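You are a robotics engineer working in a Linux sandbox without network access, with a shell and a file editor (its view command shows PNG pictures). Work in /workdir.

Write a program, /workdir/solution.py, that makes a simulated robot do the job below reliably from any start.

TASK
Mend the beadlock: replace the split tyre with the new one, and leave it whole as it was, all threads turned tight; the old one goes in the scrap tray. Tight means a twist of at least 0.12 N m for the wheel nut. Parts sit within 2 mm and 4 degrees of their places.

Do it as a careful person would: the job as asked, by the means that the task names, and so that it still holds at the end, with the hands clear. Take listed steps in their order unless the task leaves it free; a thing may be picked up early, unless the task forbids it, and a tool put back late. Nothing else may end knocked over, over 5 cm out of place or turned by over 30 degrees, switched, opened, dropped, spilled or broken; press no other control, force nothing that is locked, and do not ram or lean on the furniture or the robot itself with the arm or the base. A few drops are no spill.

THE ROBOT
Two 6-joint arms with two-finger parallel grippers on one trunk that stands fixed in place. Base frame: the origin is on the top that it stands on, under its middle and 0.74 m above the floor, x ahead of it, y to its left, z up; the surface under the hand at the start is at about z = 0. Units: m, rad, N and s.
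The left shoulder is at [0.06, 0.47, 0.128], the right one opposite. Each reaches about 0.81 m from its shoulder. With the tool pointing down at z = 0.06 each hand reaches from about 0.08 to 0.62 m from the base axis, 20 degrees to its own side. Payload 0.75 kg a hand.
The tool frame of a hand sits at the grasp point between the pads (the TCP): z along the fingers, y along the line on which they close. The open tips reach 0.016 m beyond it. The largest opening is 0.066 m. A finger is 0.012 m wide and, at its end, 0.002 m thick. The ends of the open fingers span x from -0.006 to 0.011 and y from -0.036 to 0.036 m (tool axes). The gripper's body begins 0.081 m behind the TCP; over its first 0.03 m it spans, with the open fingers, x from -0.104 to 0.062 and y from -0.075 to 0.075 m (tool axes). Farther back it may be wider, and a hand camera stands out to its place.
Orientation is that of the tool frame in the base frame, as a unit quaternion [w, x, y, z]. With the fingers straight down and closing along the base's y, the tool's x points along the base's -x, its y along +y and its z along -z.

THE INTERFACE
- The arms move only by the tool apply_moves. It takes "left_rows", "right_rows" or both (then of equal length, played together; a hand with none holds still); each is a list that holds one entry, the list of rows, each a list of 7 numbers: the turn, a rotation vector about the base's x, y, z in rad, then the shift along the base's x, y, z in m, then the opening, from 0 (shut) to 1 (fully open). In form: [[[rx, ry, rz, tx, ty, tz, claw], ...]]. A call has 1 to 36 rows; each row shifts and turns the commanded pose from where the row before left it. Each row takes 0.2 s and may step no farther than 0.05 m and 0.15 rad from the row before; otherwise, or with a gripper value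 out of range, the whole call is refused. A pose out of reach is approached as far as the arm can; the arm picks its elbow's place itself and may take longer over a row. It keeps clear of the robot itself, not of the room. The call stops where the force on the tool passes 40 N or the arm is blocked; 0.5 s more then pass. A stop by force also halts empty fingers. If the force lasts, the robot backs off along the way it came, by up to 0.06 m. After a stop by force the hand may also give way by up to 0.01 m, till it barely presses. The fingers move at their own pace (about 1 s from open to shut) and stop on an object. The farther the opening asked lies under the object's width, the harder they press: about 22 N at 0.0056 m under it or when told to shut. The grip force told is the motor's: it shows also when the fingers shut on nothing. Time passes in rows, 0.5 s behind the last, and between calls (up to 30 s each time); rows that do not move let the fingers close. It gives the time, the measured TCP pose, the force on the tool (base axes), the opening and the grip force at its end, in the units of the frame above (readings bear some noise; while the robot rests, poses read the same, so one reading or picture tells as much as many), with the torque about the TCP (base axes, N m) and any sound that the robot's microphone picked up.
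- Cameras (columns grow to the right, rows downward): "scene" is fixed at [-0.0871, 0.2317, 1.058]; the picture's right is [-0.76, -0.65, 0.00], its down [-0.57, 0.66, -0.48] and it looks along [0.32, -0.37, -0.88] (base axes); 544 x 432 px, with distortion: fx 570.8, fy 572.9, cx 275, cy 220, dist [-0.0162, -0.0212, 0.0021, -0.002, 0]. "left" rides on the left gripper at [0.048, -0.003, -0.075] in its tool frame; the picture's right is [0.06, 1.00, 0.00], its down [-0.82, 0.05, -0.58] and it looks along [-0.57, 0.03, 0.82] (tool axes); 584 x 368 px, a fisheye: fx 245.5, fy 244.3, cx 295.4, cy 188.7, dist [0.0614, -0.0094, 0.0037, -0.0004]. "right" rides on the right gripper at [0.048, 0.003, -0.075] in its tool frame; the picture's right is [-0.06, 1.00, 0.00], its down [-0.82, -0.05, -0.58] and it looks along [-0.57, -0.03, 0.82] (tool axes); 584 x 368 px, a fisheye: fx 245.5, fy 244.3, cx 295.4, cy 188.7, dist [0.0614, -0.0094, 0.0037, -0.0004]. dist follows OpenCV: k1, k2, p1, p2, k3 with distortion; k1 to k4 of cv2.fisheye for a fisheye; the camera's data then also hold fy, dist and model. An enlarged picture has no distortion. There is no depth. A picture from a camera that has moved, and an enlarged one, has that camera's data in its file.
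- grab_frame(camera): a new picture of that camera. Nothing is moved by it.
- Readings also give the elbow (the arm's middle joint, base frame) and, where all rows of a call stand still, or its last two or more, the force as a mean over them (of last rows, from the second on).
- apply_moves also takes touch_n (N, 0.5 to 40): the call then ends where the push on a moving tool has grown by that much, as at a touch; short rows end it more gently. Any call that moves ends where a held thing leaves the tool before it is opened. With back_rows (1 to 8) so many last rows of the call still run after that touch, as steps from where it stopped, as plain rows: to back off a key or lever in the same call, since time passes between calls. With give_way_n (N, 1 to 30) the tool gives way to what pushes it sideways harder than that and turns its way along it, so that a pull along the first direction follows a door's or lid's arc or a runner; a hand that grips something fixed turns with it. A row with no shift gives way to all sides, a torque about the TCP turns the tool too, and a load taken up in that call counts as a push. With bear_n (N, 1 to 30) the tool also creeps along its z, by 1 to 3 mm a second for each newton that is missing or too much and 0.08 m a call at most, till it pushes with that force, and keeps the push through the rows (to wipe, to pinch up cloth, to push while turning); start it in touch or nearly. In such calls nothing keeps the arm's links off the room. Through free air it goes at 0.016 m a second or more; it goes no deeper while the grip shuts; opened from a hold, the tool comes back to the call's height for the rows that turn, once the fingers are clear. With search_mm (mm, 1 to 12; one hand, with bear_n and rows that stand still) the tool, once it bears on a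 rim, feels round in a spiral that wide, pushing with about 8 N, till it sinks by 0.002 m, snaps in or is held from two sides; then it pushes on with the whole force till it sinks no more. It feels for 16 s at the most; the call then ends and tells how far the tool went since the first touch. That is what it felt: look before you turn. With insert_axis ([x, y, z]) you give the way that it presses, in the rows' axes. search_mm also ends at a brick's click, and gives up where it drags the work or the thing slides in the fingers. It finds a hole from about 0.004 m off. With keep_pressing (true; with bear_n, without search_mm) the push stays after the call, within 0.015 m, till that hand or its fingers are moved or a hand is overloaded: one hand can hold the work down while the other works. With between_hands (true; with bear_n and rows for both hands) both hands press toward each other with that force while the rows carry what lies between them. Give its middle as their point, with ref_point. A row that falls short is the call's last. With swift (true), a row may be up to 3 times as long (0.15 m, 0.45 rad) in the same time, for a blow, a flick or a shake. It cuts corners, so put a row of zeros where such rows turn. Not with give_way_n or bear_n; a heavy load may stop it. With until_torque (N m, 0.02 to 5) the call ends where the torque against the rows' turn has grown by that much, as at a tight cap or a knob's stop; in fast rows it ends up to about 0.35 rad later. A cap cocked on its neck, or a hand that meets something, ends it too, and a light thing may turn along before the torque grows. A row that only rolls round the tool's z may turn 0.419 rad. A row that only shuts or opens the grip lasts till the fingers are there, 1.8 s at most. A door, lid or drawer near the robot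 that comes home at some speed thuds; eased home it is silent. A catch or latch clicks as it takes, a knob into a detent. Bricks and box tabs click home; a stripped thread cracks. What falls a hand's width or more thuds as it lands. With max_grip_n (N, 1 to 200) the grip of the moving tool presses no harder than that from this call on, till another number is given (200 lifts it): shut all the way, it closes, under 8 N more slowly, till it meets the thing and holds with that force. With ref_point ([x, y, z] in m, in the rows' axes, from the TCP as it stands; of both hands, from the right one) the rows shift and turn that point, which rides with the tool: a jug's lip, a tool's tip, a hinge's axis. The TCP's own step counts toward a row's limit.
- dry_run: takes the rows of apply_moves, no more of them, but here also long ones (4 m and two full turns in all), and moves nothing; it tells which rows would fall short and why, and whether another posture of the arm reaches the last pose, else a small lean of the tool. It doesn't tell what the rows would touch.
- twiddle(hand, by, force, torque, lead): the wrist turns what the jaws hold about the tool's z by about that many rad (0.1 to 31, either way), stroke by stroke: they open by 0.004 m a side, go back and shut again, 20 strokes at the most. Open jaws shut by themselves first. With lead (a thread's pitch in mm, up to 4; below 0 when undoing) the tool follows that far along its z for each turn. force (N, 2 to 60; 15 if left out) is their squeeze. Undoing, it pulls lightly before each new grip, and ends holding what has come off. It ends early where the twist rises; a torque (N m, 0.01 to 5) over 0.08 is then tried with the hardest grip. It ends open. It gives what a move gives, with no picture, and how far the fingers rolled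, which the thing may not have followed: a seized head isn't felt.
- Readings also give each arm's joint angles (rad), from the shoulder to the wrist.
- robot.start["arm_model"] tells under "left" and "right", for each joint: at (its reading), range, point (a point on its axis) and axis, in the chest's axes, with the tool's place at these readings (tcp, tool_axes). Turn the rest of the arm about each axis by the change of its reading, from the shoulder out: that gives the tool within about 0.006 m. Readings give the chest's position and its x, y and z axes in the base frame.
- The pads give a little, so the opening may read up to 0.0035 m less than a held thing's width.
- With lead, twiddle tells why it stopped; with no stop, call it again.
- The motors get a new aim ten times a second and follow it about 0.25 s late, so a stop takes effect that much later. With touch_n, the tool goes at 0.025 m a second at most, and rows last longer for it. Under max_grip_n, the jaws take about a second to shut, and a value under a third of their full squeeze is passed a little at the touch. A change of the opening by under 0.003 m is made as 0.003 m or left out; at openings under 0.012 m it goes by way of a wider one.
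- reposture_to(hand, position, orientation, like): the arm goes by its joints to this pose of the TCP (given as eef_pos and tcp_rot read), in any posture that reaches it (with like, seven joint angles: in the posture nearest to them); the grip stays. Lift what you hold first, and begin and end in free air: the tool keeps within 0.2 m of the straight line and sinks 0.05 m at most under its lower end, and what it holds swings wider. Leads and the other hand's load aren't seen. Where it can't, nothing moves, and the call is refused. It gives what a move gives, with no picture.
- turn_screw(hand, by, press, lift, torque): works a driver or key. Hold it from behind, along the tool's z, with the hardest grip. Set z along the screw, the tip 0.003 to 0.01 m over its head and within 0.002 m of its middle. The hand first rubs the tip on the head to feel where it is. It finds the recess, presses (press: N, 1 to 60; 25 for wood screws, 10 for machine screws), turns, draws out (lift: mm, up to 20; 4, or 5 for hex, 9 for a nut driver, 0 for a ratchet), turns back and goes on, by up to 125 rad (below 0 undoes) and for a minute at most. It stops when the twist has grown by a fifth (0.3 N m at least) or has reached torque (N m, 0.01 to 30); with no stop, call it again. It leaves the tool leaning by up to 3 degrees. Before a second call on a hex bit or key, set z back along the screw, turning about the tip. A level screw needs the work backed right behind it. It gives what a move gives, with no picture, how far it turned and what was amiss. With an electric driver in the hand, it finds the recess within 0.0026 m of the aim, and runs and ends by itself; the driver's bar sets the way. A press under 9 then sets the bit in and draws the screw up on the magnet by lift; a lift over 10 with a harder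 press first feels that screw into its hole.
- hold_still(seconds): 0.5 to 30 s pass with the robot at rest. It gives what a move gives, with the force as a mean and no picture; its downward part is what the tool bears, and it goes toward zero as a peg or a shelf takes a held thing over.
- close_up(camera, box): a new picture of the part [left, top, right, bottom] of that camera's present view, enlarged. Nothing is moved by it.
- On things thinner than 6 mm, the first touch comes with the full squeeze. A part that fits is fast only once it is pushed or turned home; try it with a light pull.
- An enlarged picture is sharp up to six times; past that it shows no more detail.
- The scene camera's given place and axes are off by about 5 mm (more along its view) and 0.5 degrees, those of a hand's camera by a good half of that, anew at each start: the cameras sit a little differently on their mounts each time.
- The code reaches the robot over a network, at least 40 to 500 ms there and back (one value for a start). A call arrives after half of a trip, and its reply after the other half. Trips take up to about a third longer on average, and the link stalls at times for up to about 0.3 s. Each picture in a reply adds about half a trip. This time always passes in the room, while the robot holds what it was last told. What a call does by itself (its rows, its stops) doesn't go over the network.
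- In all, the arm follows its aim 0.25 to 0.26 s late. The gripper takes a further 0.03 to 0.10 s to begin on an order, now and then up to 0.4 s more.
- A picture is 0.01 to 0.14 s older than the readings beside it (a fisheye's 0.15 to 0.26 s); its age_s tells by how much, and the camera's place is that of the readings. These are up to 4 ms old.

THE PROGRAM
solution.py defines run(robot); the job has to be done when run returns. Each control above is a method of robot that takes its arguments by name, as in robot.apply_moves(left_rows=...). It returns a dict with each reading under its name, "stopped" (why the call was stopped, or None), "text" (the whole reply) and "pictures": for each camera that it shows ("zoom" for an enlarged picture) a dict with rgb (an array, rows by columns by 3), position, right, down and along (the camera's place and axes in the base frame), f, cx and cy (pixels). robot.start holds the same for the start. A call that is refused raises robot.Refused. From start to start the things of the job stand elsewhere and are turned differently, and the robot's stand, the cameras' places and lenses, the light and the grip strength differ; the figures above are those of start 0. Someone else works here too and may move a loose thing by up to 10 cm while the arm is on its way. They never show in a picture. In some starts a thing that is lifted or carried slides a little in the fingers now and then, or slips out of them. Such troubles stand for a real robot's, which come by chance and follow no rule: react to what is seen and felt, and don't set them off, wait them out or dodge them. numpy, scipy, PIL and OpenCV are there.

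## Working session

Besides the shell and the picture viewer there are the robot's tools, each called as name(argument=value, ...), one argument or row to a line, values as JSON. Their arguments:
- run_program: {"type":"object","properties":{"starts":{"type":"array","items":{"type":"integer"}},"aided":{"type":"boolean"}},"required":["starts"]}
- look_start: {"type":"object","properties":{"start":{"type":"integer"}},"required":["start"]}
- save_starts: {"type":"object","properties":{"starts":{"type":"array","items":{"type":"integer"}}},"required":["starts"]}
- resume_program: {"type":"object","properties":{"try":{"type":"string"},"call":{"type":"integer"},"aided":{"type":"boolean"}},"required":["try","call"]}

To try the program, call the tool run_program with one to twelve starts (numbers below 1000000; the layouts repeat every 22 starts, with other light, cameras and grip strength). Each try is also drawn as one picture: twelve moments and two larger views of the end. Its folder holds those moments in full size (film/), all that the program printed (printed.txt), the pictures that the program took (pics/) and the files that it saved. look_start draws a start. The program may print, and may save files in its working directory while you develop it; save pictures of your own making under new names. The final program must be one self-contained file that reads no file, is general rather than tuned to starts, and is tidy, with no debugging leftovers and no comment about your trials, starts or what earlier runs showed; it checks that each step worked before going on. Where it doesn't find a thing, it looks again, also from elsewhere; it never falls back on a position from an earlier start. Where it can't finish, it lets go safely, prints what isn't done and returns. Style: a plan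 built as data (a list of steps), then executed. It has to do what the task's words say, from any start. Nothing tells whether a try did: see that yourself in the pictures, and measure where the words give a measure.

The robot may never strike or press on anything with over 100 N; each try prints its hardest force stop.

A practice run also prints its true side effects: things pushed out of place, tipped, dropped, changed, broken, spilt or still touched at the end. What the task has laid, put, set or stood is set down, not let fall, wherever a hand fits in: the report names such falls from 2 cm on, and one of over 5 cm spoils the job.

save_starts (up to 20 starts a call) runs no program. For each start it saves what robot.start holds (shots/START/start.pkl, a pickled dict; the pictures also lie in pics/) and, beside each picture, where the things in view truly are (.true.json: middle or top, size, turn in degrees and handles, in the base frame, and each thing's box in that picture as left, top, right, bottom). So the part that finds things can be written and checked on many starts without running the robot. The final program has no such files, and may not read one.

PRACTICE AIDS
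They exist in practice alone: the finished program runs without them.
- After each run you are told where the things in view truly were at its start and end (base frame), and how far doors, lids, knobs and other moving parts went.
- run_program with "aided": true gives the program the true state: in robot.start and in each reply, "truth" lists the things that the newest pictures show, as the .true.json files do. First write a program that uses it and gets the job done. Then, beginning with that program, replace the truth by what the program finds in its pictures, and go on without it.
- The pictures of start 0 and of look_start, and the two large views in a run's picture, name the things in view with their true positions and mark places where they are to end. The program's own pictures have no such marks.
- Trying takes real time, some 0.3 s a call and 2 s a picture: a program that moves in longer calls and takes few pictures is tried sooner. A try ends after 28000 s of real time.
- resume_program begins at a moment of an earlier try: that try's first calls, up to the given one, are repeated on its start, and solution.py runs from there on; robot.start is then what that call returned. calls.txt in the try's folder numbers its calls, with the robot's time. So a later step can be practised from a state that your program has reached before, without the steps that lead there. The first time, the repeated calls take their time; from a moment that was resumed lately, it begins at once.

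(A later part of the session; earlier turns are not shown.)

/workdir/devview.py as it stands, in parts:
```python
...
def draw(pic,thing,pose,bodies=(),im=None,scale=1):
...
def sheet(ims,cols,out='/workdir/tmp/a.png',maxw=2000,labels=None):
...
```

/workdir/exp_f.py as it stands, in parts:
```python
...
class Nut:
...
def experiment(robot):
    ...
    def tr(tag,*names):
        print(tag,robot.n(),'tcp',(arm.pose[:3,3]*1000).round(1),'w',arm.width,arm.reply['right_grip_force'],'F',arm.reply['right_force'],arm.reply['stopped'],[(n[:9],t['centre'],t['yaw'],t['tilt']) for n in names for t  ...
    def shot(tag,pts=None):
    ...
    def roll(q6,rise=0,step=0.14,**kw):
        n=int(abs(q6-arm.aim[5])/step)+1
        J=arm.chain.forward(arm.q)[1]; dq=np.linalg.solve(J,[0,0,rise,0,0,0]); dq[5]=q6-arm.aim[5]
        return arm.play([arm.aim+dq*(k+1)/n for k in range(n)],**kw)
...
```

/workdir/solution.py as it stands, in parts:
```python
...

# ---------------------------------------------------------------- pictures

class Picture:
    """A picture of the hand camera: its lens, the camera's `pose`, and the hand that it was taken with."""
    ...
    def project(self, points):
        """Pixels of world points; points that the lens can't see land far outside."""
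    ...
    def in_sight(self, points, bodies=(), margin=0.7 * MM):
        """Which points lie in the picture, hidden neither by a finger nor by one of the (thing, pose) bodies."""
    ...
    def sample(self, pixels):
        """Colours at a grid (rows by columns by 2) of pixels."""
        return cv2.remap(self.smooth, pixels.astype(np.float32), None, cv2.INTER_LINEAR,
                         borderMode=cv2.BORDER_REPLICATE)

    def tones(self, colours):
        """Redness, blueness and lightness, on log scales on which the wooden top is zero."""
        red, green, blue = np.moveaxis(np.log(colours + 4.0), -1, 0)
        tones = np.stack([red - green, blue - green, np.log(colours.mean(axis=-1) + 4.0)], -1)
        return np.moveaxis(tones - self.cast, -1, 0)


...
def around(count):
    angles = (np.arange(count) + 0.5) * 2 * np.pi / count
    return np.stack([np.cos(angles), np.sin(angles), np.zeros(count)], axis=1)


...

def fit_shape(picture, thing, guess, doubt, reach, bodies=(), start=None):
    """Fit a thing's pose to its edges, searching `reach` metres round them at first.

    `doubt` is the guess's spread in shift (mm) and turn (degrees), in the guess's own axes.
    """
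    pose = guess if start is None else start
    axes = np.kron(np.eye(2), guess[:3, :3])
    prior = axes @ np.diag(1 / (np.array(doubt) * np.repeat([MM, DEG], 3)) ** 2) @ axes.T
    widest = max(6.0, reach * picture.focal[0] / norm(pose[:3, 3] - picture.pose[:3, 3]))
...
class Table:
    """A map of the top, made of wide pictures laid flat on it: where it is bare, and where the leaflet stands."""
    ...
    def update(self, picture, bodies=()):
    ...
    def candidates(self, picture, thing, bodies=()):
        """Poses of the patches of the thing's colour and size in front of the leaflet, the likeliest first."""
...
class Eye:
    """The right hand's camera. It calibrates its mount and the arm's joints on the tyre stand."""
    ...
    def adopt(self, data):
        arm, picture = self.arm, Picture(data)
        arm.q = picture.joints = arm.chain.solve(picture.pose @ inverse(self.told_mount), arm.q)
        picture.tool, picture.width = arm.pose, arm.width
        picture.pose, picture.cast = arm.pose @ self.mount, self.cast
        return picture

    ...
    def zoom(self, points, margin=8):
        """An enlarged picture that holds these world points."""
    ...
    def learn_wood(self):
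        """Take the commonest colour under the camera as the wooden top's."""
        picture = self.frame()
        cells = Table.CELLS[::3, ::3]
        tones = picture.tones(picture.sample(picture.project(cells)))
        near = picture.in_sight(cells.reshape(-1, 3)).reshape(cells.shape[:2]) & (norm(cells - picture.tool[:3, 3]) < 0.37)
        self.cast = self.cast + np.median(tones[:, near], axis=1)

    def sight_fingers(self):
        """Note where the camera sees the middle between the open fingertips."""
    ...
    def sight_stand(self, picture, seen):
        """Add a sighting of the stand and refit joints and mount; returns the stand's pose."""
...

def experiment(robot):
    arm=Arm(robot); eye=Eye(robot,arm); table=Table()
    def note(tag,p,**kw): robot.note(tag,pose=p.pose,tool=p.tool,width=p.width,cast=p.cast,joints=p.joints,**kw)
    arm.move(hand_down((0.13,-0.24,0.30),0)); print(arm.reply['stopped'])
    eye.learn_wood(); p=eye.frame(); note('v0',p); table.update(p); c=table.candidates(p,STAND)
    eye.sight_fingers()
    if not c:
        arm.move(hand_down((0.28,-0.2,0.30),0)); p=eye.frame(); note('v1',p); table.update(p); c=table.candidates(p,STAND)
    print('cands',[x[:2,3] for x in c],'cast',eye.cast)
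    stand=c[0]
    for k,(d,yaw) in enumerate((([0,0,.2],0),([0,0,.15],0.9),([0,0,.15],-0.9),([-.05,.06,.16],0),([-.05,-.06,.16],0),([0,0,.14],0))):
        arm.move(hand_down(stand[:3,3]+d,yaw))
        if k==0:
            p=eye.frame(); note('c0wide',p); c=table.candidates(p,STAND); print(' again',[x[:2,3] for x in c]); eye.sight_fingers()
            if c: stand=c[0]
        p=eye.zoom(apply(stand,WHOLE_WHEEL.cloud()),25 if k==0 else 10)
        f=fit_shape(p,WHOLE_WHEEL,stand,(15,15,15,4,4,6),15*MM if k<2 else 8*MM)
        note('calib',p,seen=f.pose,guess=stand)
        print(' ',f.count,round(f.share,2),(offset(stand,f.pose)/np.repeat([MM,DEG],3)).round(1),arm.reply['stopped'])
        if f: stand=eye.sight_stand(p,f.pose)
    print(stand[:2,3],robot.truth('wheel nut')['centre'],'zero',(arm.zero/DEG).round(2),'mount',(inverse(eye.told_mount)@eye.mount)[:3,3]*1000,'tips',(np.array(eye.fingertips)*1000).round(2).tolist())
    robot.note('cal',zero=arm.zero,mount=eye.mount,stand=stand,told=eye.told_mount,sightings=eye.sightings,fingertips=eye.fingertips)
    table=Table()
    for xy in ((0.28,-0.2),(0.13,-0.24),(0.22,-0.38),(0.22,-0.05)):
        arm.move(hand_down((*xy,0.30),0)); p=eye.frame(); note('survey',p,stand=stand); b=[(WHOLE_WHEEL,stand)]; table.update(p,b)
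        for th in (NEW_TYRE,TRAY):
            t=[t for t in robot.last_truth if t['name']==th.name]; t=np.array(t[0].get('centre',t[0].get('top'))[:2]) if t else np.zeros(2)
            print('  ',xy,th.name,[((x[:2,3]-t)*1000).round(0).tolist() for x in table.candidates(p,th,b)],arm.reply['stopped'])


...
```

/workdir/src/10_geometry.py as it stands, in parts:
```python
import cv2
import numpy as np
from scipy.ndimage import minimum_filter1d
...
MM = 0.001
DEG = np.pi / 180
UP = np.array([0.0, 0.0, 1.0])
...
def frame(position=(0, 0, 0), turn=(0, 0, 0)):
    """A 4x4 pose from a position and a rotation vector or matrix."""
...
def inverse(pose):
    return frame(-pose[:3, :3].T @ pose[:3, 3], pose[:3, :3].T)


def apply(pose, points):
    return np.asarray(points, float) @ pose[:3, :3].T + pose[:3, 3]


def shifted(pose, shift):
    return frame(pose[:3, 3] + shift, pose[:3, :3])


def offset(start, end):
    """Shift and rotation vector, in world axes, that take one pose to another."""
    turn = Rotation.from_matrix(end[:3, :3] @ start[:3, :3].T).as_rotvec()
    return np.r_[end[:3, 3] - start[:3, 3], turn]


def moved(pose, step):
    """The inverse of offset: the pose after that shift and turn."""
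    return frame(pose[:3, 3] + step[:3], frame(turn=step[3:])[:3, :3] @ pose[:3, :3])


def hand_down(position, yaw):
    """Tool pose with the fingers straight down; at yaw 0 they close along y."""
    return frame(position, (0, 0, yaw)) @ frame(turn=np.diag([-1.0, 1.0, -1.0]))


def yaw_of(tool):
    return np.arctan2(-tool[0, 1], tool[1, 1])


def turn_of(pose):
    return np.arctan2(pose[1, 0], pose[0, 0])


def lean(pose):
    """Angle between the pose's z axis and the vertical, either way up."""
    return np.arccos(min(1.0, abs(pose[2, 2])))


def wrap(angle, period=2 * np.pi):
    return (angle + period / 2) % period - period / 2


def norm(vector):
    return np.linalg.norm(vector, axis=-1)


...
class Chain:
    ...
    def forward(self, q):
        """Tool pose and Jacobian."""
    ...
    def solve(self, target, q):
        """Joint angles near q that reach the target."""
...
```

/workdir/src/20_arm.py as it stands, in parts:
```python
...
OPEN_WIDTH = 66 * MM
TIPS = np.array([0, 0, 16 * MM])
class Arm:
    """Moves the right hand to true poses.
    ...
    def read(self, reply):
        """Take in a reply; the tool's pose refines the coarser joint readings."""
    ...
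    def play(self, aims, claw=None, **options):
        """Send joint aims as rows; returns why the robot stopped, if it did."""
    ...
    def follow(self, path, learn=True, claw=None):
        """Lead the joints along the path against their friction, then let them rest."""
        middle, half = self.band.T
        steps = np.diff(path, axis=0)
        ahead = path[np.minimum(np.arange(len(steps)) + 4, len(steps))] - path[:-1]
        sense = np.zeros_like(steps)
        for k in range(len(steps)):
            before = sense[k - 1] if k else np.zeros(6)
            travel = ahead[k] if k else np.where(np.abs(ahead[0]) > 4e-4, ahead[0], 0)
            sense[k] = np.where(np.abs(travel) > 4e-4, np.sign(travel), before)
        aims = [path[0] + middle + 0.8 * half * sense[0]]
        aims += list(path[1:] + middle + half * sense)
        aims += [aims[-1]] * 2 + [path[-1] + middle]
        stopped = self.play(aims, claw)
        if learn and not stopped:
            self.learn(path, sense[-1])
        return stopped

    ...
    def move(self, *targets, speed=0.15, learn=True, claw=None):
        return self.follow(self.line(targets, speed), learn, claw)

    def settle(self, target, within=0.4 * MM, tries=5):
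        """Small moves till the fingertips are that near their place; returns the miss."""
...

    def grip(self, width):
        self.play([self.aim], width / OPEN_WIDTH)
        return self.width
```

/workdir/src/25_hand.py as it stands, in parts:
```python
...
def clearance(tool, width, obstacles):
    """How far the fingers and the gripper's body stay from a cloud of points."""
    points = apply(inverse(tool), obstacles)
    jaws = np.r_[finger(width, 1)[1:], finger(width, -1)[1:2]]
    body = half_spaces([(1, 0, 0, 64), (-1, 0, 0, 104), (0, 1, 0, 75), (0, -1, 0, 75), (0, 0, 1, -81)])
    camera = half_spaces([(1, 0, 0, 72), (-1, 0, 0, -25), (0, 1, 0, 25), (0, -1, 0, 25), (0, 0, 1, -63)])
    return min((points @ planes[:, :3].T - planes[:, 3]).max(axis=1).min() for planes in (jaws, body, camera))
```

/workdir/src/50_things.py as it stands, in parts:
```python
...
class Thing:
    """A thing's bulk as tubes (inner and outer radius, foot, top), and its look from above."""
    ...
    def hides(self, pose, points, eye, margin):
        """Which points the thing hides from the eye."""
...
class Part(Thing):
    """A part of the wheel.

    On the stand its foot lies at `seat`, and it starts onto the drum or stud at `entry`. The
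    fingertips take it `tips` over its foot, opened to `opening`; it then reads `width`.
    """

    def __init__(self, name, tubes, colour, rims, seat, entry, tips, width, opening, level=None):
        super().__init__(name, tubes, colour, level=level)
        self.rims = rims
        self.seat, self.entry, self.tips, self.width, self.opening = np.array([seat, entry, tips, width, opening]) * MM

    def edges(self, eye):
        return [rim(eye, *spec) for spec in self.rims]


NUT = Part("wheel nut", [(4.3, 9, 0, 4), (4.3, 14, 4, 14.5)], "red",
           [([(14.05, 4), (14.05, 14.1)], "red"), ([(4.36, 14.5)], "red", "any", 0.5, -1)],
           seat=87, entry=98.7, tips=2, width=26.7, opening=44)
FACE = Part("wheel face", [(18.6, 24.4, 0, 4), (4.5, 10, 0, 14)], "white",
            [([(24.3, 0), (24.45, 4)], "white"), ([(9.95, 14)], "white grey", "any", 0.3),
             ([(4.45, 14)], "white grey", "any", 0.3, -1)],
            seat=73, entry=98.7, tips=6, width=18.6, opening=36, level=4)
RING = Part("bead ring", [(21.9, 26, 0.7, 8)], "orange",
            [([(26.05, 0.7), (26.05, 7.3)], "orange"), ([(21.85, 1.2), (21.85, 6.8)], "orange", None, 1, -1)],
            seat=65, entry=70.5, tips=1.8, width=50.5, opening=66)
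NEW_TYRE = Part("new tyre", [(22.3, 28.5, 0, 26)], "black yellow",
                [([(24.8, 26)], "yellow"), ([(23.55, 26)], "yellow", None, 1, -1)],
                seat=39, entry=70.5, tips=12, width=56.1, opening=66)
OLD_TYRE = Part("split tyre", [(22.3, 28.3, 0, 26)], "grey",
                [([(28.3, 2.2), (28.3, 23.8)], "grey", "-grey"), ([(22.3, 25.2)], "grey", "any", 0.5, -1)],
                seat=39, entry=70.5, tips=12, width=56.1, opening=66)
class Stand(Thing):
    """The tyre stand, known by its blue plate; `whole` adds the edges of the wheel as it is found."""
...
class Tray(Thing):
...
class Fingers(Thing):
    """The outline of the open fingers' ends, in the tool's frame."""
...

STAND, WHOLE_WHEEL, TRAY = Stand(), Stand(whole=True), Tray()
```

View /workdir/tmp/a.png

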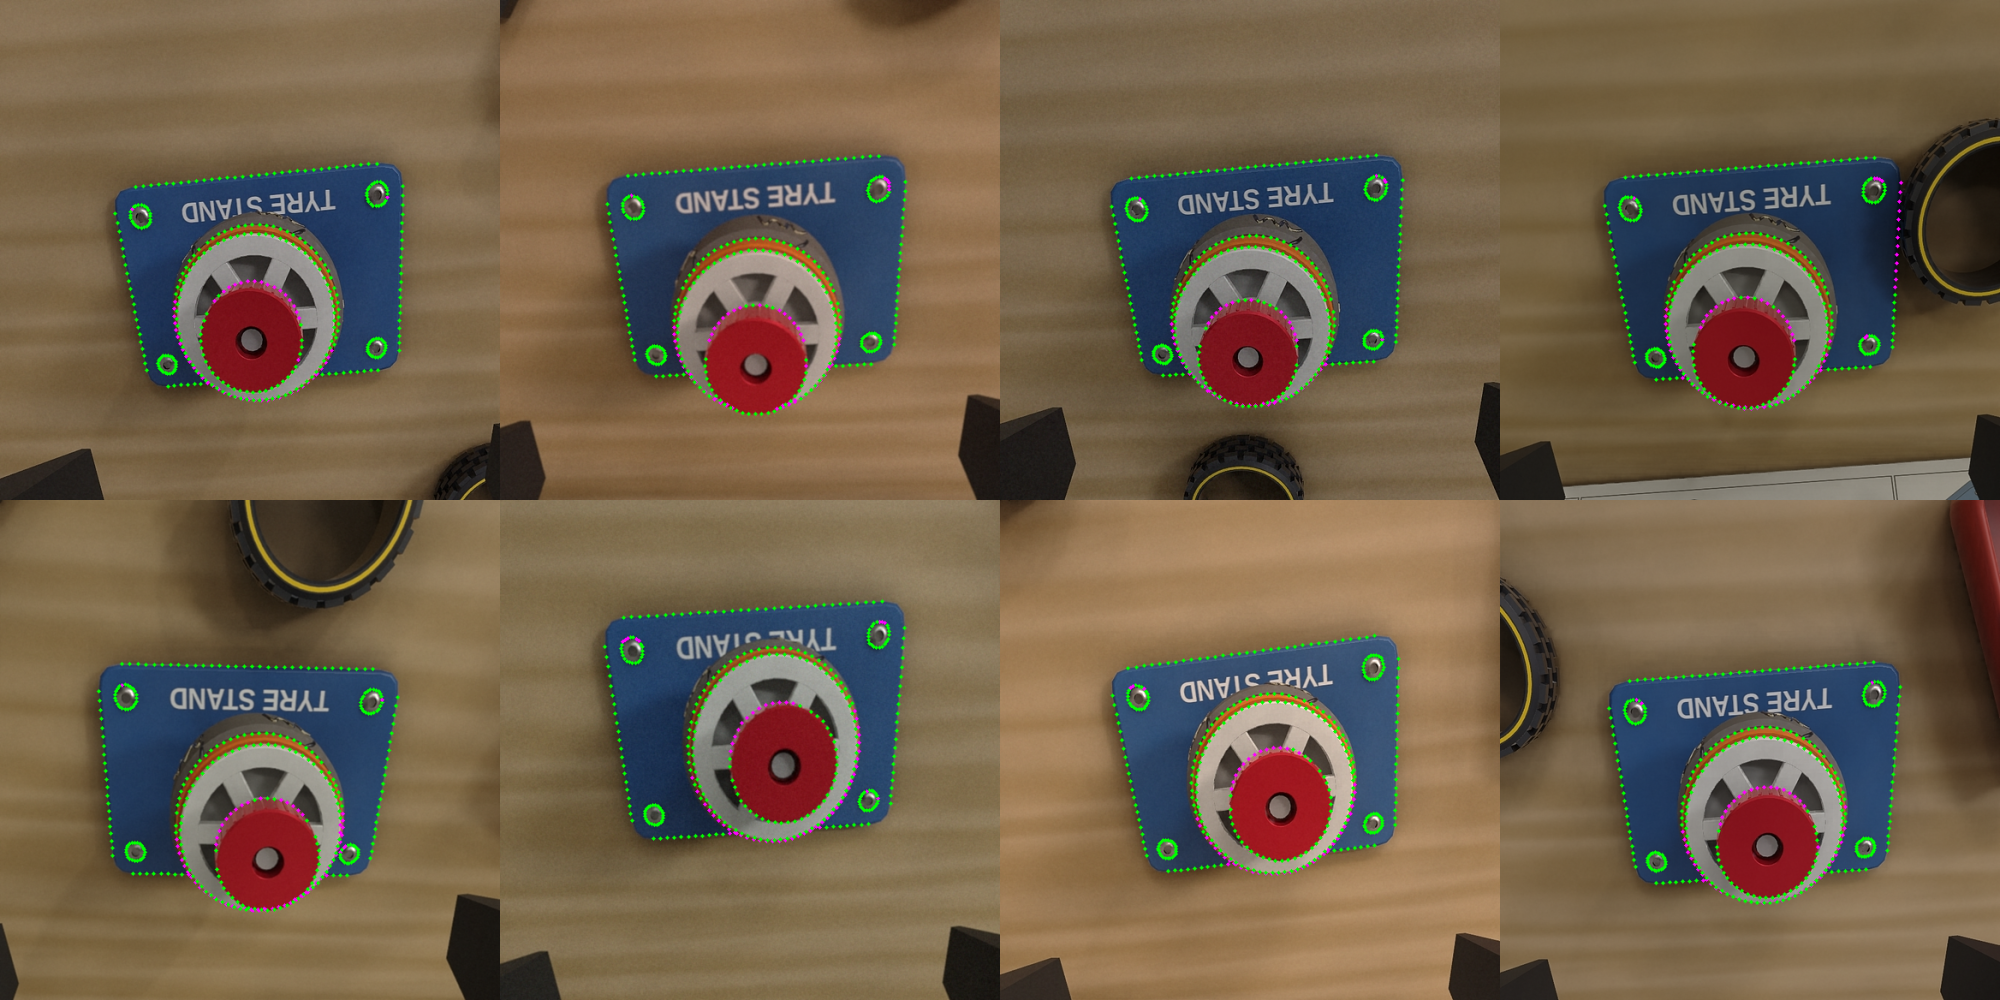

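```bash
cd /workdir && python3 - <<'E'
p='/workdir/src/20_arm.py'; s=open(p).read()
s=s.replace('''    def grip(self, width):''','''    def roll(self, turn, rise=0.0):
        """Turn the last joint, clockwise from above, while the other joints only give a slight rise."""
        step = np.linalg.solve(self.chain.forward(self.q)[1], np.r_[UP * rise, 0, 0, 0])
        step[5] = turn
        return self.play(self.aim + np.outer(np.linspace(0, 1, int(abs(turn) / 0.145) + 2)[1:], step))

    def grip(self, width):''')
open(p,'w').write(s)
p='/workdir/src/50_things.py'; s=open(p).read()
s=s.replace('''STAND, WHOLE_WHEEL, TRAY = Stand(), Stand(whole=True), Tray()
''','''STAND, WHOLE_WHEEL, TRAY = Stand(), Stand(whole=True), Tray()
POST = Thing("post", [(0, 58, 0, 20), (0, 45, 20, 400)])
ARM_FOOT = Thing("arm's foot", [(0, 100, 0, 30), (0, 62, 30, 190)])


def spoke_angle(picture, pose, bodies):
    """Which way the face's six spokes point, to a sixth of a turn."""
    ways = around(180)
    points = apply(pose, ways * 16.5 * MM + UP * 4 * MM)
    seen = picture.in_sight(points, bodies) & ~FACE.hides(pose, points, picture.pose[:3, 3], 0)
    red, blue, light = picture.tones(picture.sample(picture.project(points[seen])[None])[0])
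    whiteness = light + np.minimum(blue - red, 0.5)
    wave = np.exp(6j * (np.arctan2(ways[seen, 1], ways[seen, 0]) + turn_of(pose)))
    return np.angle((whiteness - whiteness.mean()) @ wave) / 6
''')
open(p,'w').write(s)
E
cat > src/70_job.py <<'E'


# ---------------------------------------------------------------- the job

HOVER, TRAVEL, OVER_LEAFLET, VANTAGE = 0.075, 0.145, 0.21, 0.30
VANTAGE_POINTS = [(0.13, -0.24, 0), (0.28, -0.2, 0), (0.22, -0.38, 0), (0.22, -0.05, 0),
                  (0.28, -0.3, 1.6), (0.28, -0.1, -1.4), (0.28, -0.24, 3.0)]
CALIBRATION_VIEWS = [((0, 0, 0.2), 0), ((0, 0, 0.15), 0.9), ((0, 0, 0.15), -0.9),
                     ((-0.05, 0.06, 0.16), 0), ((-0.05, -0.06, 0.16), 0), ((0, 0, 0.14), 0)]
PRESS = 2.5 * MM
PITCH, WRIST_END = 1.25 * MM, 2.6
TIGHT, WANTED_TWIST = 0.12, 0.18

# How far a thing may be from where it is expected: mm along and degrees about x, y and z.
LYING = (6, 6, 3, 1, 1, 5)
IN_HAND = (3, 1, 3, 1, 4, 1)
ON_STAND = (1, 1, 3, 1, 1, 1)
FIXED = (1, 1, 1, 0.08, 0.08, 0.3)


class Setback(Exception):
    """A step has gone wrong in a way that another go may mend."""


def require(condition, trouble):
    if not condition:
        raise Setback(trouble)


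class Job:
    """The steps of the work, and what is known of the things: `places`, and the `held` part's `grasp`."""

    def __init__(self, robot):
        self.arm = Arm(robot)
        self.eye = Eye(robot, self.arm)
        self.table = Table()
        self.shoulder = self.arm.chain.points[0] * (1, 1, 0)
        self.places = {POST: frame(), ARM_FOOT: frame(self.shoulder)}
        self.stand = self.picture = self.held = self.grasp = None
        self.spokes_found = self.spokes_held = 0.0

    # ------------------------------------------------------------ moving

    def go(self, *targets, **options):
        stopped = self.arm.move(*targets, **options)
        require(not stopped, stopped)

    def rise(self, height, speed=0.1):
        here = self.arm.pose
        if here[2, 3] < height - 2 * MM:
            self.go(shifted(here, UP * (height - here[2, 3])), speed=speed)

    def travel(self, target):
        """Up, across and down, over the stand and clear of the leaflet."""
        here = self.arm.pose
        step = offset(here, target)
        if norm(step[:2]) < 8 * MM and norm(step[3:]) < 0.2:
            return self.go(target)
        level, leaflet = max(TRAVEL, here[2, 3], target[2, 3]), self.table.leaflet()
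        across = [moved(shifted(here, UP * (level - here[2, 3])), step * share * (1, 1, 0, 1, 1, 1))
                  for share in np.linspace(0, 1, 7)]
        if min(clearance(pose, OPEN_WIDTH, leaflet) for pose in across) < 10 * MM:
            level = max(level, OVER_LEAFLET)
        return self.go(*(shifted(pose, UP * (level - pose[2, 3])) for pose in (here, target)), target)

    def bearing(self, spot):
        return np.arctan2(*(spot - self.shoulder)[1::-1])

    def heading(self, spot, part):
        """The yaw, nearest to straight ahead, at which the hand has room to take the part there; and that room."""
        cloud = np.concatenate([self.table.leaflet()] + [apply(pose, thing.cloud())
                                                         for thing, pose in self.places.items() if thing is not part])
        cloud = cloud[norm(cloud[:, :2] - spot[:2]) > 32 * MM]
        yaws = [yaw for yaw in np.arange(-11, 13) * 15 * DEG if abs(wrap(self.bearing(spot) - yaw)) < 2.8]
        rooms = [clearance(hand_down(spot + TIPS + UP * part.tips, yaw), part.opening, cloud) for yaw in yaws]
        return max(zip(yaws, rooms), key=lambda entry: min(entry[1], 18 * MM) - 2 * MM * abs(entry[0]))

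    def hover_level(self, spot):
        return TRAVEL if norm((spot - self.stand[:3, 3])[:2]) < 75 * MM else HOVER

    def bringing(self, spot, yaw):
        """The hand's pose that stands the held part on the spot."""
        tool = frame(spot, (0, 0, yaw)) @ inverse(self.grasp)
        if lean(tool) < 2 * DEG:
            tool = hand_down((0, 0, 0), yaw)
        return shifted(tool, spot - apply(tool, self.grasp[:3, 3]))

    # ------------------------------------------------------------ looking

    def on_axis(self, height):
        """A point on the stand's axis as last seen."""
        return apply(self.places[STAND], UP * height)

    def off_axis(self, pose):
        """Where a pose lies from the stand's foot as last seen: how far to the side, and how high."""
        x, y, z = apply(inverse(self.places[STAND]), pose[:3, 3])
        return np.hypot(x, y), z

    def bodies(self, besides=None):
        """The things that may hide others."""
        bodies = list(self.places.items()) + ([(self.held, self.arm.pose @ self.grasp)] if self.held else [])
        return [(thing, pose) for thing, pose in bodies if thing not in (besides, POST, ARM_FOOT)]

    def measure(self, thing, guess, doubt, reach):
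        """Fit a thing in an enlarged picture; over the stand, the stand is seen anew with it."""
        cloud, over_stand = apply(guess, thing.cloud()), self.off_axis(guess)[0] < 30 * MM
        if over_stand:
            cloud = np.r_[cloud, apply(self.stand, STAND.cloud())]
        self.picture = self.eye.zoom(cloud, 8 + 1500 * reach)
        if over_stand:
            stand = fit_shape(self.picture, STAND, self.stand, FIXED, 4 * MM, self.bodies(STAND))
            self.places[STAND] = stand.pose if stand else self.stand
        return fit_shape(self.picture, thing, guess, doubt, reach, self.bodies(thing))

    def map_table(self):
        """A wide picture, put into the table's map; and the bodies that hide the table in it."""
        picture = self.eye.frame()
        bodies = [(WHOLE_WHEEL, self.stand)] * (self.stand is not None)
        bodies += [body for body in self.bodies() if body[0] is self.held]
        self.table.update(picture, bodies)
        return picture, bodies

    def search(self, thing, near=None):
        """Go from one vantage point to the next, and yield every likely place of the thing."""
        points = VANTAGE_POINTS
        if near is not None:
            points = sorted(points, key=lambda point: norm(near[:2] - point[:2]) + abs(point[2]))
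        for x, y, yaw in points:
            self.travel(hand_down((x, y, VANTAGE), yaw))
            picture, bodies = self.map_table()
            yield from self.table.candidates(picture, thing, bodies)

    def locate(self, thing):
        """Hover over the thing and measure it: at its last place, or wherever it has got to."""
        last = self.places.get(thing)
        for guess in chain([] if last is None else [last], self.search(thing, None if last is None else last[:3, 3])):
            spot = guess[:3, 3]
            yaw, room = self.heading(spot, self.held or thing)
            if room < 2 * MM and thing is not TRAY:
                continue
            self.travel(hand_down((*spot[:2], self.hover_level(spot) + 0.05 * (thing is TRAY)), yaw))
            mounted = self.off_axis(guess)[0] < 3 * MM
            fit = self.measure(thing, guess, *((ON_STAND, 5 * MM) if mounted else (LYING, 12 * MM)))
            if fit:
                self.places[thing] = fit.pose
                return fit.pose
        self.places.pop(thing, None)
        raise Setback(f"the {thing.name} isn't to be seen")

    def seated(self, part, pose):
        aside, height = self.off_axis(pose)
        return aside < 2 * MM and abs(height - part.seat) < 2 * MM and lean(pose) < 3 * DEG

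    # ------------------------------------------------------------ handling

    def shut_on(self, part):
        width = self.arm.grip(0)
        require(abs(width - part.width) < 2.5 * MM, f"the fingers missed the {part.name}")

    def take_up(self, part, pose):
        """Count the part, which lies at that pose between the shut fingers, as held."""
        tool = self.arm.pose
        self.grasp = inverse(tool) @ frame(pose[:3, 3], (0, 0, yaw_of(tool)))
        self.grasp[1, 3] = 0
        self.held = part
        self.places.pop(part, None)

    def check_hold(self):
        """See how the held part lies in the fingers; returns its pose."""
        part = self.held
        require(self.arm.width > part.width - 5 * MM, f"the {part.name} has slipped out")
        fit = self.measure(part, self.arm.pose @ self.grasp, IN_HAND, 7 * MM)
        require(fit, f"the {part.name} isn't in the fingers as it was taken")
        self.grasp = inverse(self.arm.pose) @ fit.pose
        return fit.pose

    def fetch(self, part):
        """Take the part from wherever it lies, and lift it."""
        if self.held is not part:
            self.arm.grip(part.opening)
            pose = self.locate(part)
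            if part is NUT and self.off_axis(pose)[0] < 3 * MM:
                return self.unscrew()
            yaw = self.heading(pose[:3, 3], part)[0]
            if part is FACE:
                self.spokes_held = spoke_angle(self.picture, pose, self.bodies(part)) - yaw
            for attempt in range(4):
                mounted = self.off_axis(pose)[0] < 3 * MM
                spot = self.on_axis(part.seat) if self.seated(part, pose) else pose[:3, 3]
                target = hand_down(spot + TIPS + UP * part.tips, yaw) @ frame((-part.inset, 0, 0))
                if attempt == 0:
                    self.go(shifted(target, UP * (self.arm.pose[2, 3] - target[2, 3])), target, speed=0.06)
                elif norm(target[:3, 3] - self.arm.pose[:3, 3]) < 1.0 * MM:
                    break
                self.arm.settle(target, 0.6 * MM, 3)
                fit = self.measure(part, frame(spot), ON_STAND if mounted else LYING, 5 * MM)
                require(fit, f"the {part.name} isn't between the fingers")
                pose = self.places[part] = fit.pose
            self.shut_on(part)
            self.take_up(part, pose)
            self.rise(self.hover_level(pose[:3, 3]), speed=0.04)
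        return self.check_hold()

    def let_go(self):
        """Open the fingers and draw them up and off the part."""
        part, pose = self.held, self.arm.pose @ self.grasp
        self.arm.grip(part.opening)
        self.held, self.places[part] = None, frame(pose[:3, 3])
        self.rise(self.hover_level(pose[:3, 3]), speed=0.06)

    def set_down(self, spot, yaw):
        self.check_hold()
        self.go(self.bringing(spot + UP * 8 * MM, yaw), speed=0.06)
        self.go(self.bringing(spot - UP * PRESS, yaw), speed=0.02, learn=False)
        self.let_go()

    def free_spots(self):
        """Bare spots of the table within easy reach, those nearest to the stand first."""
        cells, room = Table.CELLS, self.table.room()
        for thing, pose in self.places.items():
            room = np.minimum(room, norm((cells - pose[:3, 3])[..., :2]) - thing.radius)
        reach = norm(cells - self.shoulder)
        cost = norm(cells - self.stand[:3, 3]) + 4 * np.maximum(65 * MM - room, 0) + np.maximum(0.25 - reach, 0)
        good = ((room > 42 * MM) & (reach > 0.17) & (reach < 0.52))[::5, ::5]
        return cells[::5, ::5][good][np.argsort(cost[::5, ::5][good])]

    def park(self):
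        """Stand the held part on a bare spot of the table."""
        part = self.held
        for _ in range(4):
            roomy = ((spot, *self.heading(spot, part)) for spot in self.free_spots()[:60])
            spot, yaw, _ = next((entry for entry in roomy if entry[1] == 0 and entry[2] > 15 * MM), (None, 0, 0))
            require(spot is not None, "no bare spot on the table")
            self.travel(hand_down((*spot[:2], HOVER), yaw))
            self.map_table()
            if self.table.room()[tuple(np.round((spot - Table.CELLS[0, 0])[1::-1] / Table.CELL).astype(int))] > 36 * MM:
                return self.set_down(spot, yaw)
        raise Setback("no spot on the table stays bare")

    # ------------------------------------------------------------ the nut's thread

    def take_nut(self, wrist):
        """Wind the open hand back to that wrist angle and grip the nut on the stud; returns the nut's height."""
        arm = self.arm
        arm.grip(NUT.opening)
        require(not arm.roll(wrist - arm.aim[5]), "the hand met something")
        height = self.nut_height()
        tips = height + (-2 * MM if height < NUT.seat + 3 * MM else NUT.tips)
        target = hand_down(self.on_axis(tips) + TIPS, yaw_of(arm.pose))
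        if norm(target[:3, 3] - arm.pose[:3, 3]) > 8 * MM:
            self.go(target, speed=0.05)
            height = self.nut_height()
            target = hand_down(self.on_axis(tips) + TIPS, yaw_of(arm.pose))
        arm.settle(target, 0.5 * MM, 4)
        self.shut_on(NUT)
        return height

    def nut_height(self):
        guess = frame(self.on_axis(self.off_axis(self.places[NUT])[1]))
        fit = self.measure(NUT, guess, (0.5, 0.5, 4, 0.5, 0.5, 1), 5 * MM)
        require(fit, "the wheel nut isn't on the stud")
        self.places[NUT] = fit.pose
        return self.off_axis(fit.pose)[1]

    def turn_nut(self, turn):
        stopped = self.arm.roll(turn, -turn / (2 * np.pi) * PITCH)
        require(not stopped, stopped)
        return self.arm.reply["right_ft_torque"][2]

    # ------------------------------------------------------------ the steps

    def calibrate(self):
        """Find the stand, and calibrate the arm and the camera on it."""
        self.stand = None
        self.travel(hand_down((*VANTAGE_POINTS[0][:2], VANTAGE), 0))
        self.eye.learn_wood()
        self.eye.sight_fingers()
        for stand in self.search(STAND):
            fits = 0
            for shift, yaw in CALIBRATION_VIEWS:
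                self.go(hand_down(stand[:3, 3] + shift, yaw))
                if not fits:
                    self.eye.sight_fingers()
                    stand = min(self.table.candidates(self.eye.frame(), STAND) or [stand],
                                key=lambda pose: norm(pose[:3, 3] - stand[:3, 3]))
                picture = self.eye.zoom(apply(stand, WHOLE_WHEEL.cloud()), 20)
                fit = fit_shape(picture, WHOLE_WHEEL, stand, (15, 15, 15, 4, 4, 6), 15 * MM if fits < 2 else 8 * MM)
                if fit:
                    stand, fits = self.eye.sight_stand(picture, fit.pose), fits + 1
                elif not fits:
                    break
            if fits >= 4:
                self.stand = self.places[STAND] = stand
                for part in (OLD_TYRE, RING, FACE, NUT):
                    self.places[part] = frame(self.on_axis(part.seat))
                self.spokes_found = spoke_angle(picture, shifted(fit.pose, UP * FACE.seat), self.bodies(FACE))
                return
        raise Setback("the tyre stand isn't to be seen")

    def survey(self):
        """Map the table with the calibrated camera, and note where the new tyre and the tray lie."""
        self.table = Table()
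        for count, (x, y, yaw) in enumerate(VANTAGE_POINTS):
            if count >= 4 and NEW_TYRE in self.places and TRAY in self.places:
                return
            self.travel(hand_down((x, y, VANTAGE), yaw))
            picture, bodies = self.map_table()
            for thing in (NEW_TYRE, TRAY):
                for pose in self.table.candidates(picture, thing, bodies)[:1]:
                    self.places.setdefault(thing, pose)
        require(NEW_TYRE in self.places and TRAY in self.places, "the new tyre or the tray isn't to be seen")

    def unscrew(self):
        """Turn the nut up the stud, stroke by stroke, till it comes along when the hand lifts."""
        if self.held is not NUT and NUT in self.places and self.off_axis(self.places[NUT])[0] < 3 * MM:
            spot = self.on_axis(TRAVEL)
            self.travel(hand_down(spot, self.bearing(spot) - WRIST_END))
            for _ in range(16):
                height = self.take_nut(WRIST_END)
                self.turn_nut(-2 * WRIST_END)
                if height > NUT.seat + 5.5 * MM:
                    height = self.nut_height()
                    self.rise(self.arm.pose[2, 3] + 5 * MM, speed=0.02)
                    if self.nut_height() > height + 2.5 * MM:
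                        self.take_up(NUT, self.places[NUT])
                        self.rise(TRAVEL, speed=0.04)
                        break
            require(self.held, "the wheel nut doesn't come off")
        return self.fetch(NUT)

    def set_aside(self, part):
        self.fetch(part)
        self.park()
        self.locate(part)

    def scrap(self, part):
        """Stand the part in the middle of the tray."""
        self.fetch(part)
        spot = self.locate(TRAY)[:3, 3] * (1, 1, 0) + UP * Tray.FLOOR
        yaw = self.heading(spot, part)[0]
        self.travel(hand_down((*spot[:2], TRAVEL - 0.04), yaw))
        self.set_down(spot, yaw)
        inside = apply(inverse(self.places[TRAY]), self.locate(part)[:3, 3])
        require((np.abs(inside[:2]) < TRAY.size / 2 - part.radius).all(), f"the {part.name} isn't in the tray")

    def mount(self, part):
        """Line the part up over the drum or the stud, and lower it on."""
        self.fetch(part)
        yaw = self.heading(self.on_axis(part.seat), part)[0]
        if part is FACE:
            yaw += wrap(self.spokes_found - self.spokes_held - yaw, 60 * DEG)
        self.travel(self.bringing(self.on_axis(STAND.height + 14 * MM), yaw))
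        self.check_hold()
        for _ in range(4):
            self.go(self.bringing(self.on_axis(part.entry + 3 * MM), yaw), speed=0.04)
            for _ in range(5):
                self.arm.settle(self.bringing(self.on_axis(part.entry + 3 * MM), yaw), 0.3 * MM, 3)
                if self.off_axis(self.check_hold())[0] < part.play:
                    break
            self.go(self.bringing(self.on_axis(part.entry - 4 * MM), yaw), speed=0.02, learn=False)
            if self.off_axis(self.check_hold())[1] < part.entry - 1.5 * MM:
                break
        else:
            raise Setback(f"the {part.name} doesn't go on")
        rest = part.entry - 4 * MM if part is NUT else part.seat
        self.go(self.bringing(self.on_axis(rest - PRESS), yaw), speed=0.02, learn=False)
        self.let_go()
        self.places[part] = frame(self.on_axis(rest))
        pose = self.locate(part)
        require(self.off_axis(pose)[0] < 2 * MM and self.off_axis(pose)[1] < rest + 2 * MM,
                f"the {part.name} isn't on its seat")

    def tighten(self):
        """Run the nut down, then turn it in short steps till the twist stands well over the least asked."""
        spot = self.on_axis(TRAVEL)
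        self.travel(hand_down(spot, self.bearing(spot) + WRIST_END))
        idle, best, pushes = [], 0.0, 0
        for _ in range(24):
            if self.take_nut(-WRIST_END) > NUT.seat + 1.6 * MM:
                idle += [self.turn_nut(WRIST_END / 2) for _ in range(4)]
                continue
            twists = []
            while self.arm.aim[5] < WRIST_END and sum(twist > 0.08 for twist in twists) < 6:
                twists.append(self.turn_nut(0.25) - np.median(idle or [0.04]))
                if len(twists) >= 3 and np.mean(twists[-3:]) > WANTED_TWIST:
                    break
            best = np.mean(twists[-3:])
            pushes += best > 0.08
            if pushes >= 2 and best > WANTED_TWIST or pushes >= 5:
                break
        self.arm.grip(NUT.opening)
        self.rise(TRAVEL, speed=0.06)
        require(abs(self.nut_height() - NUT.seat) < 1.5 * MM, "the wheel nut isn't down on the face")
        require(best > TIGHT + 0.015, "the wheel nut isn't tight")

    def withdraw(self):
        self.arm.grip(OPEN_WIDTH)
        self.travel(hand_down((*VANTAGE_POINTS[1][:2], VANTAGE), 0))

    def recover(self):
        """After a setback: keep what is still in the fingers, else open them; and come up."""
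        if self.held and self.arm.width < self.held.width - 5 * MM:
            self.places[self.held], self.held = frame((*self.arm.pose[:2, 3], 0)), None
        if not self.held:
            self.arm.grip(min(OPEN_WIDTH, self.arm.width + 18 * MM))
        self.arm.move(shifted(self.arm.pose, UP * max(0.0, TRAVEL - self.arm.pose[2, 3])), speed=0.05)


PLAN = [
    ("find the stand", Job.calibrate),
    ("find the new tyre and the tray", Job.survey),
    ("unscrew the wheel nut", Job.unscrew),
    ("set the nut aside", Job.set_aside, NUT),
    ("set the face aside", Job.set_aside, FACE),
    ("set the bead ring aside", Job.set_aside, RING),
    ("put the split tyre in the scrap tray", Job.scrap, OLD_TYRE),
    ("put on the new tyre", Job.mount, NEW_TYRE),
    ("put on the bead ring", Job.mount, RING),
    ("put on the face", Job.mount, FACE),
    ("put on the nut", Job.mount, NUT),
    ("turn the nut tight", Job.tighten),
]
GOES = 5


def attempt(job, title, step, *things):
    """Run a step till it has worked, a few times at the most."""
    for _ in range(GOES):
        try:
            step(job, *things)
            return True
        except Setback as trouble:
            print(f"{title}: {trouble}")
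            job.recover()
    return False


def run(robot):
    job = Job(robot)
    left = list(PLAN)
    while left and attempt(job, *left[0]):
        left.pop(0)
    if job.held:
        attempt(job, "set down what is held", Job.park)
    attempt(job, "withdraw", Job.withdraw)
    print("Not done: " + "; ".join(title for title, *_ in left) if left else "The beadlock is mended.")
E
python3 - <<'E'
p='/workdir/src/10_geometry.py'; s=open(p).read()
s=s.replace("import cv2\n","from itertools import chain\n\nimport cv2\n",1); open(p,'w').write(s)
p='/workdir/src/25_hand.py'; s=open(p).read()
s=s.replace(".max(axis=1).min() for planes",".max(axis=1).min(initial=1.0) for planes"); open(p,'w').write(s)
p='/workdir/src/50_things.py'; s=open(p).read()
s=s.replace('''    On the stand its foot lies at `seat`, and it starts onto the drum or stud at `entry`. The
    fingertips take it `tips` over its foot, opened to `opening`; it then reads `width`.
    """

    def __init__(self, name, tubes, colour, rims, seat, entry, tips, width, opening, level=None):
        super().__init__(name, tubes, colour, level=level)
        self.rims = rims
        self.seat, self.entry, self.tips, self.width, self.opening = np.array([seat, entry, tips, width, opening]) * MM
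''','''    On the stand its foot lies at `seat`; it starts onto the drum or stud at `entry`, if lined up
    within `play`. The fingers, opened to `opening`, take it with their tips `tips` over its foot and
    with its axis `inset` toward the camera, where the pads are; they then read `width`.
    """

    def __init__(self, name, tubes, colour, rims, seat, entry, play, opening, tips, inset, width, level=None):
        super().__init__(name, tubes, colour, level=level)
        self.rims = rims
        self.seat, self.entry, self.play = np.array([seat, entry, play]) * MM
        self.opening, self.tips, self.inset, self.width = np.array([opening, tips, inset, width]) * MM
''')
s=s.replace("seat=87, entry=98.7, tips=2, width=26.7, opening=44","seat=87, entry=98.7, play=0.5, opening=44, tips=2, inset=1, width=26.7")
s=s.replace("seat=73, entry=98.7, tips=6, width=18.6, opening=36","seat=73, entry=98.7, play=0.5, opening=36, tips=6, inset=3, width=18.6")
s=s.replace("seat=65, entry=70.5, tips=1.8, width=50.5, opening=66","seat=65, entry=70.5, play=0.6, opening=66, tips=1.8, inset=3.5, width=50.5")
s=s.replace("seat=39, entry=70.5, tips=12, width=56.1, opening=66","seat=39, entry=70.5, play=0.8, opening=66, tips=12, inset=2.5, width=56.1")
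open(p,'w').write(s)
E
cat > dev_log.py <<'E'


# ---- development only: record every call
import pickle as _pickle, time as _time, sys as _sys, traceback as _tb, copy as _copy
np.set_printoptions(precision=4, suppress=True, linewidth=220)
class Recorder:
    def __init__(s, robot):
        s._r = robot; s.start = robot.start; s.Refused = robot.Refused; s.log = [('start', {}, robot.start)]; s.last_truth = robot.start.get('truth'); s.t = robot.start['time']; s.calls = 0
    def __getattr__(s, name):
        fn = getattr(s._r, name)
        def call(**kw):
            r = fn(**kw); s.calls += 1; s.t = r.get('time', s.t); s.last_truth = r.get('truth', s.last_truth)
            k = dict(r)
            if k.get('pictures'): k['pictures'] = {n: dict(p, rgb=cv2.imencode('.png', p['rgb'])[1]) for n, p in k['pictures'].items()}
            s.log.append((name, kw, k))
            if r.get('stopped'): print('   !! call', s.calls, 'stopped:', r['stopped'])
            if r.get('sound'): print('   !! call', s.calls, 'sound:', r['sound'])
            return r
        return call
    def note(s, tag, **kw): s.log.append(('note', dict(tag=tag, **kw), {}))
    def save(s): _pickle.dump(s.log, open('log.pkl', 'wb'))
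    def truth(s, name):
        for th in s.last_truth or []:
            if th['name'].endswith(name) and 'centre' in th: return th
    def n(s): return s.calls
_THINGS = lambda: {t.name: t for t in (NUT, FACE, RING, NEW_TYRE, OLD_TYRE, STAND, TRAY, POST, ARM_FOOT)}
def _state(job):
    a, e = job.arm, job.eye
    d = {k: v for k, v in job.__dict__.items() if k not in ('arm', 'eye', 'table', 'picture', 'places', 'held')}
    return _copy.deepcopy(dict(job=d, places={t.name: p for t, p in job.places.items()}, held=job.held and job.held.name, table=job.table.__dict__,
        arm={k: v for k, v in a.__dict__.items() if k not in ('robot', 'chain', 'reply')}, eye={k: v for k, v in e.__dict__.items() if k not in ('robot', 'arm', 'wide')}))
def _spy(rec):
    g = globals(); adopt, fit0, attempt0, turn0 = Eye.adopt, fit_shape, attempt, Job.turn_nut
    def adopt1(self, data):
        p = adopt(self, data); rec.note('pic', n=rec.calls, pose=p.pose, tool=p.tool, width=p.width, cast=p.cast, joints=p.joints); rec.last_stand = None; return p
    def fit1(picture, thing, guess, doubt, reach, bodies=(), start=None):
        f = fit0(picture, thing, guess, doubt, reach, bodies, start)
        name = 'whole' if thing is WHOLE_WHEEL else thing.name
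        rec.note('fit', n=rec.calls, thing=name, guess=guess, doubt=doubt, reach=reach, bodies=[(t.name, p) for t, p in bodies], fit=f.pose, count=f.count, share=f.share)
        if thing is STAND: rec.last_stand = f; return f
        line = '  %4d %-10s n%3d %.2f at %s d%s tilt %.1f' % (rec.calls, name[:10], f.count, f.share, (f.pose[:3, 3] / MM).round(1), (offset(guess, f.pose)[:3] / MM).round(1), lean(f.pose) / DEG)
        if picture.tool is not None: line += ' hand %s w%.1f' % (((inverse(picture.tool) @ f.pose)[:3, 3] / MM).round(1), picture.width / MM)
        s = rec.last_stand
        if s is not None: line += ' | stand %.2f rel %s' % (s.share, ((inverse(s.pose) @ f.pose)[:3, 3] / MM).round(1))
        t = rec.truth(name)
        if t: line += ' | true %s y%s t%s' % ((np.array(t['centre']) / MM - (0, 0, thing.height / 2 / MM)).round(0), t.get('yaw'), t.get('tilt'))
        print(line); return f
    def attempt1(job, title, *a):
        print('==', title, 'call', rec.calls, 't %.0f' % rec.t); rec.note('step', title=title, n=rec.calls, state=_state(job)); return attempt0(job, title, *a)
    def turn1(self, turn):
        t = turn0(self, turn); print('       turn %.2f q6 %.2f lag %.4f T %.2f w %.1f F %s' % (turn, self.arm.q[5], self.arm.aim[5] - self.arm.q[5], t, self.arm.width / MM, self.arm.reply['right_force'])); return t
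    Eye.adopt, g['fit_shape'], g['attempt'], Job.turn_nut = adopt1, fit1, attempt1, turn1
def _resume(rec):
    now = rec.start; rec.start = SAVED['start']; rec.note('origin', start=SAVED['start']); st = SAVED['state']; init = Job.__init__
    def init1(job, robot):
        init(job, robot); T = _THINGS(); job.__dict__.update(st['job']); job.places = {T[n]: p for n, p in st['places'].items()}; job.held = T.get(st['held'])
        job.table.__dict__.update(st['table']); job.arm.__dict__.update(st['arm']); job.eye.__dict__.update(st['eye'])
    Job.__init__ = init1; rec.calls = SAVED['n']
    PLAN[:] = PLAN[[p[0] for p in PLAN].index(SAVED['title']):]
_run = globals().get('experiment', run)
def run(robot):
    rec = Recorder(robot); out = _sys.stdout; f = open('out.txt', 'w', buffering=1); _sys.stdout = f; _spy(rec)
    if 'SAVED' in globals(): _resume(rec)
    t0 = _time.process_time()
    try: _run(rec)
    except Exception: _tb.print_exc(file=f); _tb.print_exc(file=out)
    finally:
        print('cpu %.0f s' % (_time.process_time() - t0)); _sys.stdout = out; f.close(); rec.save()
        print('\n'.join(l.rstrip()[:160] for l in open('out.txt') if not l.startswith(('  ', '==')) or l.startswith('   !!')))
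E
cat > build.sh <<'E'
#!/bin/bash
# dev build: all sources + optional extras + recorder
cat src/[0-8]*.py > solution.py; echo >> solution.py; cat "$@" dev_log.py >> solution.py; python3 -m py_compile solution.py && echo built
E
cat > core.py <<'E'
import glob, pickle
for _f in sorted(glob.glob('/workdir/src/[0-8]*.py')): exec(compile(open(_f).read(),_f,'exec'))
np.set_printoptions(precision=4, suppress=True, linewidth=220)
def load(run):
    log=pickle.load(open(f'/workdir/runs/{run}/log.pkl','rb'))
    return log
def unpack(p):
    return p if p['rgb'].ndim==3 else dict(p,rgb=cv2.imdecode(p['rgb'],1))
THINGS={t.name:t for t in (NUT,FACE,RING,NEW_TYRE,OLD_TYRE,STAND,TRAY,POST,ARM_FOOT)}; THINGS['whole']=WHOLE_WHEEL
def pictures(run,only=None):
    """{call: picture} with .fits, .truth, .step"""
    out={}; last=None; step=''
    for name,kw,r in load(run):
        if name in('close_up','grab_frame'): last=(name,list(r['pictures'].values())[0],r.get('truth'))
        if name!='note': continue
        if kw['tag']=='step': step=kw['title']
        if kw['tag']=='pic' and (only is None or only(kw['n'],step)):
            p=Picture(unpack(last[1])); p.kind=last[0]; p.truth=last[2]; p.fits=[]; p.step=step; p.n=kw['n']; out[kw['n']]=p
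            for k in ('pose','tool','width','cast','joints'): setattr(p,k,kw[k])
        if kw['tag']=='fit' and kw['n'] in out:
            out[kw['n']].fits.append(dict(kw,thing=THINGS.get(kw['thing']) or Fingers(out[kw['n']].width),bodies=[(THINGS[n],q) for n,q in kw['bodies']]))
    return out
class Fake:
    def __init__(s,start): s.start=start
E
cat > show.py <<'E'
# python3 show.py RUN cols call call ...   (a-b for ranges; prefix 'r' for raw)
from devview import *
import sys
want=[]; raw='raw' in sys.argv
for a in sys.argv[3:]:
    if a=='raw': continue
    lo,_,hi=a.partition('-'); want+=range(int(lo),int(hi or lo)+1)
ps=pictures(sys.argv[1],lambda n,s:n in want); ims=[]
for n,p in ps.items():
    im=np.ascontiguousarray(p.rgb.copy())
    if not raw:
        for f in p.fits: im=draw(p,f['thing'],f['fit'],f['bodies'],im)
    ims.append(im)
sheet(ims,int(sys.argv[2]),labels=list(ps))
E
cat > dev_resume.py <<'E'
# python3 dev_resume.py RUN "step title" > tmp/saved.py : the job's state at the start of that step, for resume_program
import sys, pickle, base64, zlib
log=pickle.load(open(f'/workdir/runs/{sys.argv[1]}/log.pkl','rb'))
best=[kw for name,kw,r in log if name=='note' and kw['tag']=='step' and sys.argv[2] in kw['title']][0]
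start=log[0][2]
o=[kw for nm,kw,r in log if nm=='note' and kw['tag']=='origin']
if o: start=o[0]['start']
start=dict(start); start['pictures']={'right':dict(start['pictures']['right'],rgb=start['pictures']['right']['rgb']*0)}
blob=base64.b85encode(zlib.compress(pickle.dumps(dict(start=start,**best))))
print('import pickle as _p, base64 as _b, zlib as _z\nSAVED=_p.loads(_z.decompress(_b.b85decode(%r)))'%blob)
print('resume at call',best['n'],best['title'],file=sys.stderr)
E
./build.sh && python3 -m pyflakes solution.py 2>/dev/null | head
```

```text
built
```

run_program(
  starts=[8],
  aided=true,
)

```text
start 8: the program ran to its end; ended at 801 s after 433 calls; force stops 0; side effects: none; picture: runs/021_start8/film.png
truly, at the start (base frame, m): new tyre middle [0.298, -0.266, 0.013], turned -75.0 degrees; bead ring middle [0.197, -0.25, 0.069], turned -90.0 degrees; spoked wheel face middle [0.197, -0.25, 0.08], turned -90.0 degrees; wheel nut middle [0.197, -0.25, 0.094], turned -90.0 degrees; split tyre middle [0.197, -0.25, 0.052], turned -90.0 degrees; scrap tray top [0.27, -0.045, 0.004], turned -84.0 degrees; wiring chart middle [0.456, 0.38, 0.133], turned -90.0 degrees; wheel leaflet middle [0.46, -0.248, 0.133], turned -89.0 degrees; white plug middle [0.189, 0.329, 0.005], turned -90.0 degrees; blue plug middle [0.189, 0.271, 0.006], turned -90.0 degrees; blue plug middle [0.189, 0.219, 0.006], turned -90.0 degrees; scrap tray middle [0.27, -0.045, 0.015], turned -84.0 degrees
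truly, at the end (base frame, m): new tyre middle [0.197, -0.249, 0.052], turned 15.0 degrees; bead ring middle [0.197, -0.25, 0.069], turned -92.0 degrees; spoked wheel face middle [0.198, -0.25, 0.08], turned -97.0 degrees; wheel nut middle [0.197, -0.25, 0.094], turned -173.0 degrees; split tyre middle [0.271, -0.046, 0.017], turned -90.0 degrees; scrap tray top [0.27, -0.045, 0.004], turned -84.0 degrees; wiring chart middle [0.456, 0.38, 0.133], turned -90.0 degrees; wheel leaflet middle [0.46, -0.248, 0.133], turned -89.0 degrees; scrap tray middle [0.27, -0.045, 0.015], turned -84.0 degrees; white plug middle [0.189, 0.329, 0.005], turned -90.0 degrees; blue plug middle [0.189, 0.271, 0.006], turned -90.0 degrees; blue plug middle [0.189, 0.219, 0.006], turned -90.0 degrees; red plug middle [0.189, 0.109, 0.006], turned -90.0 degrees
The beadlock is mended.
cpu 15 s
```

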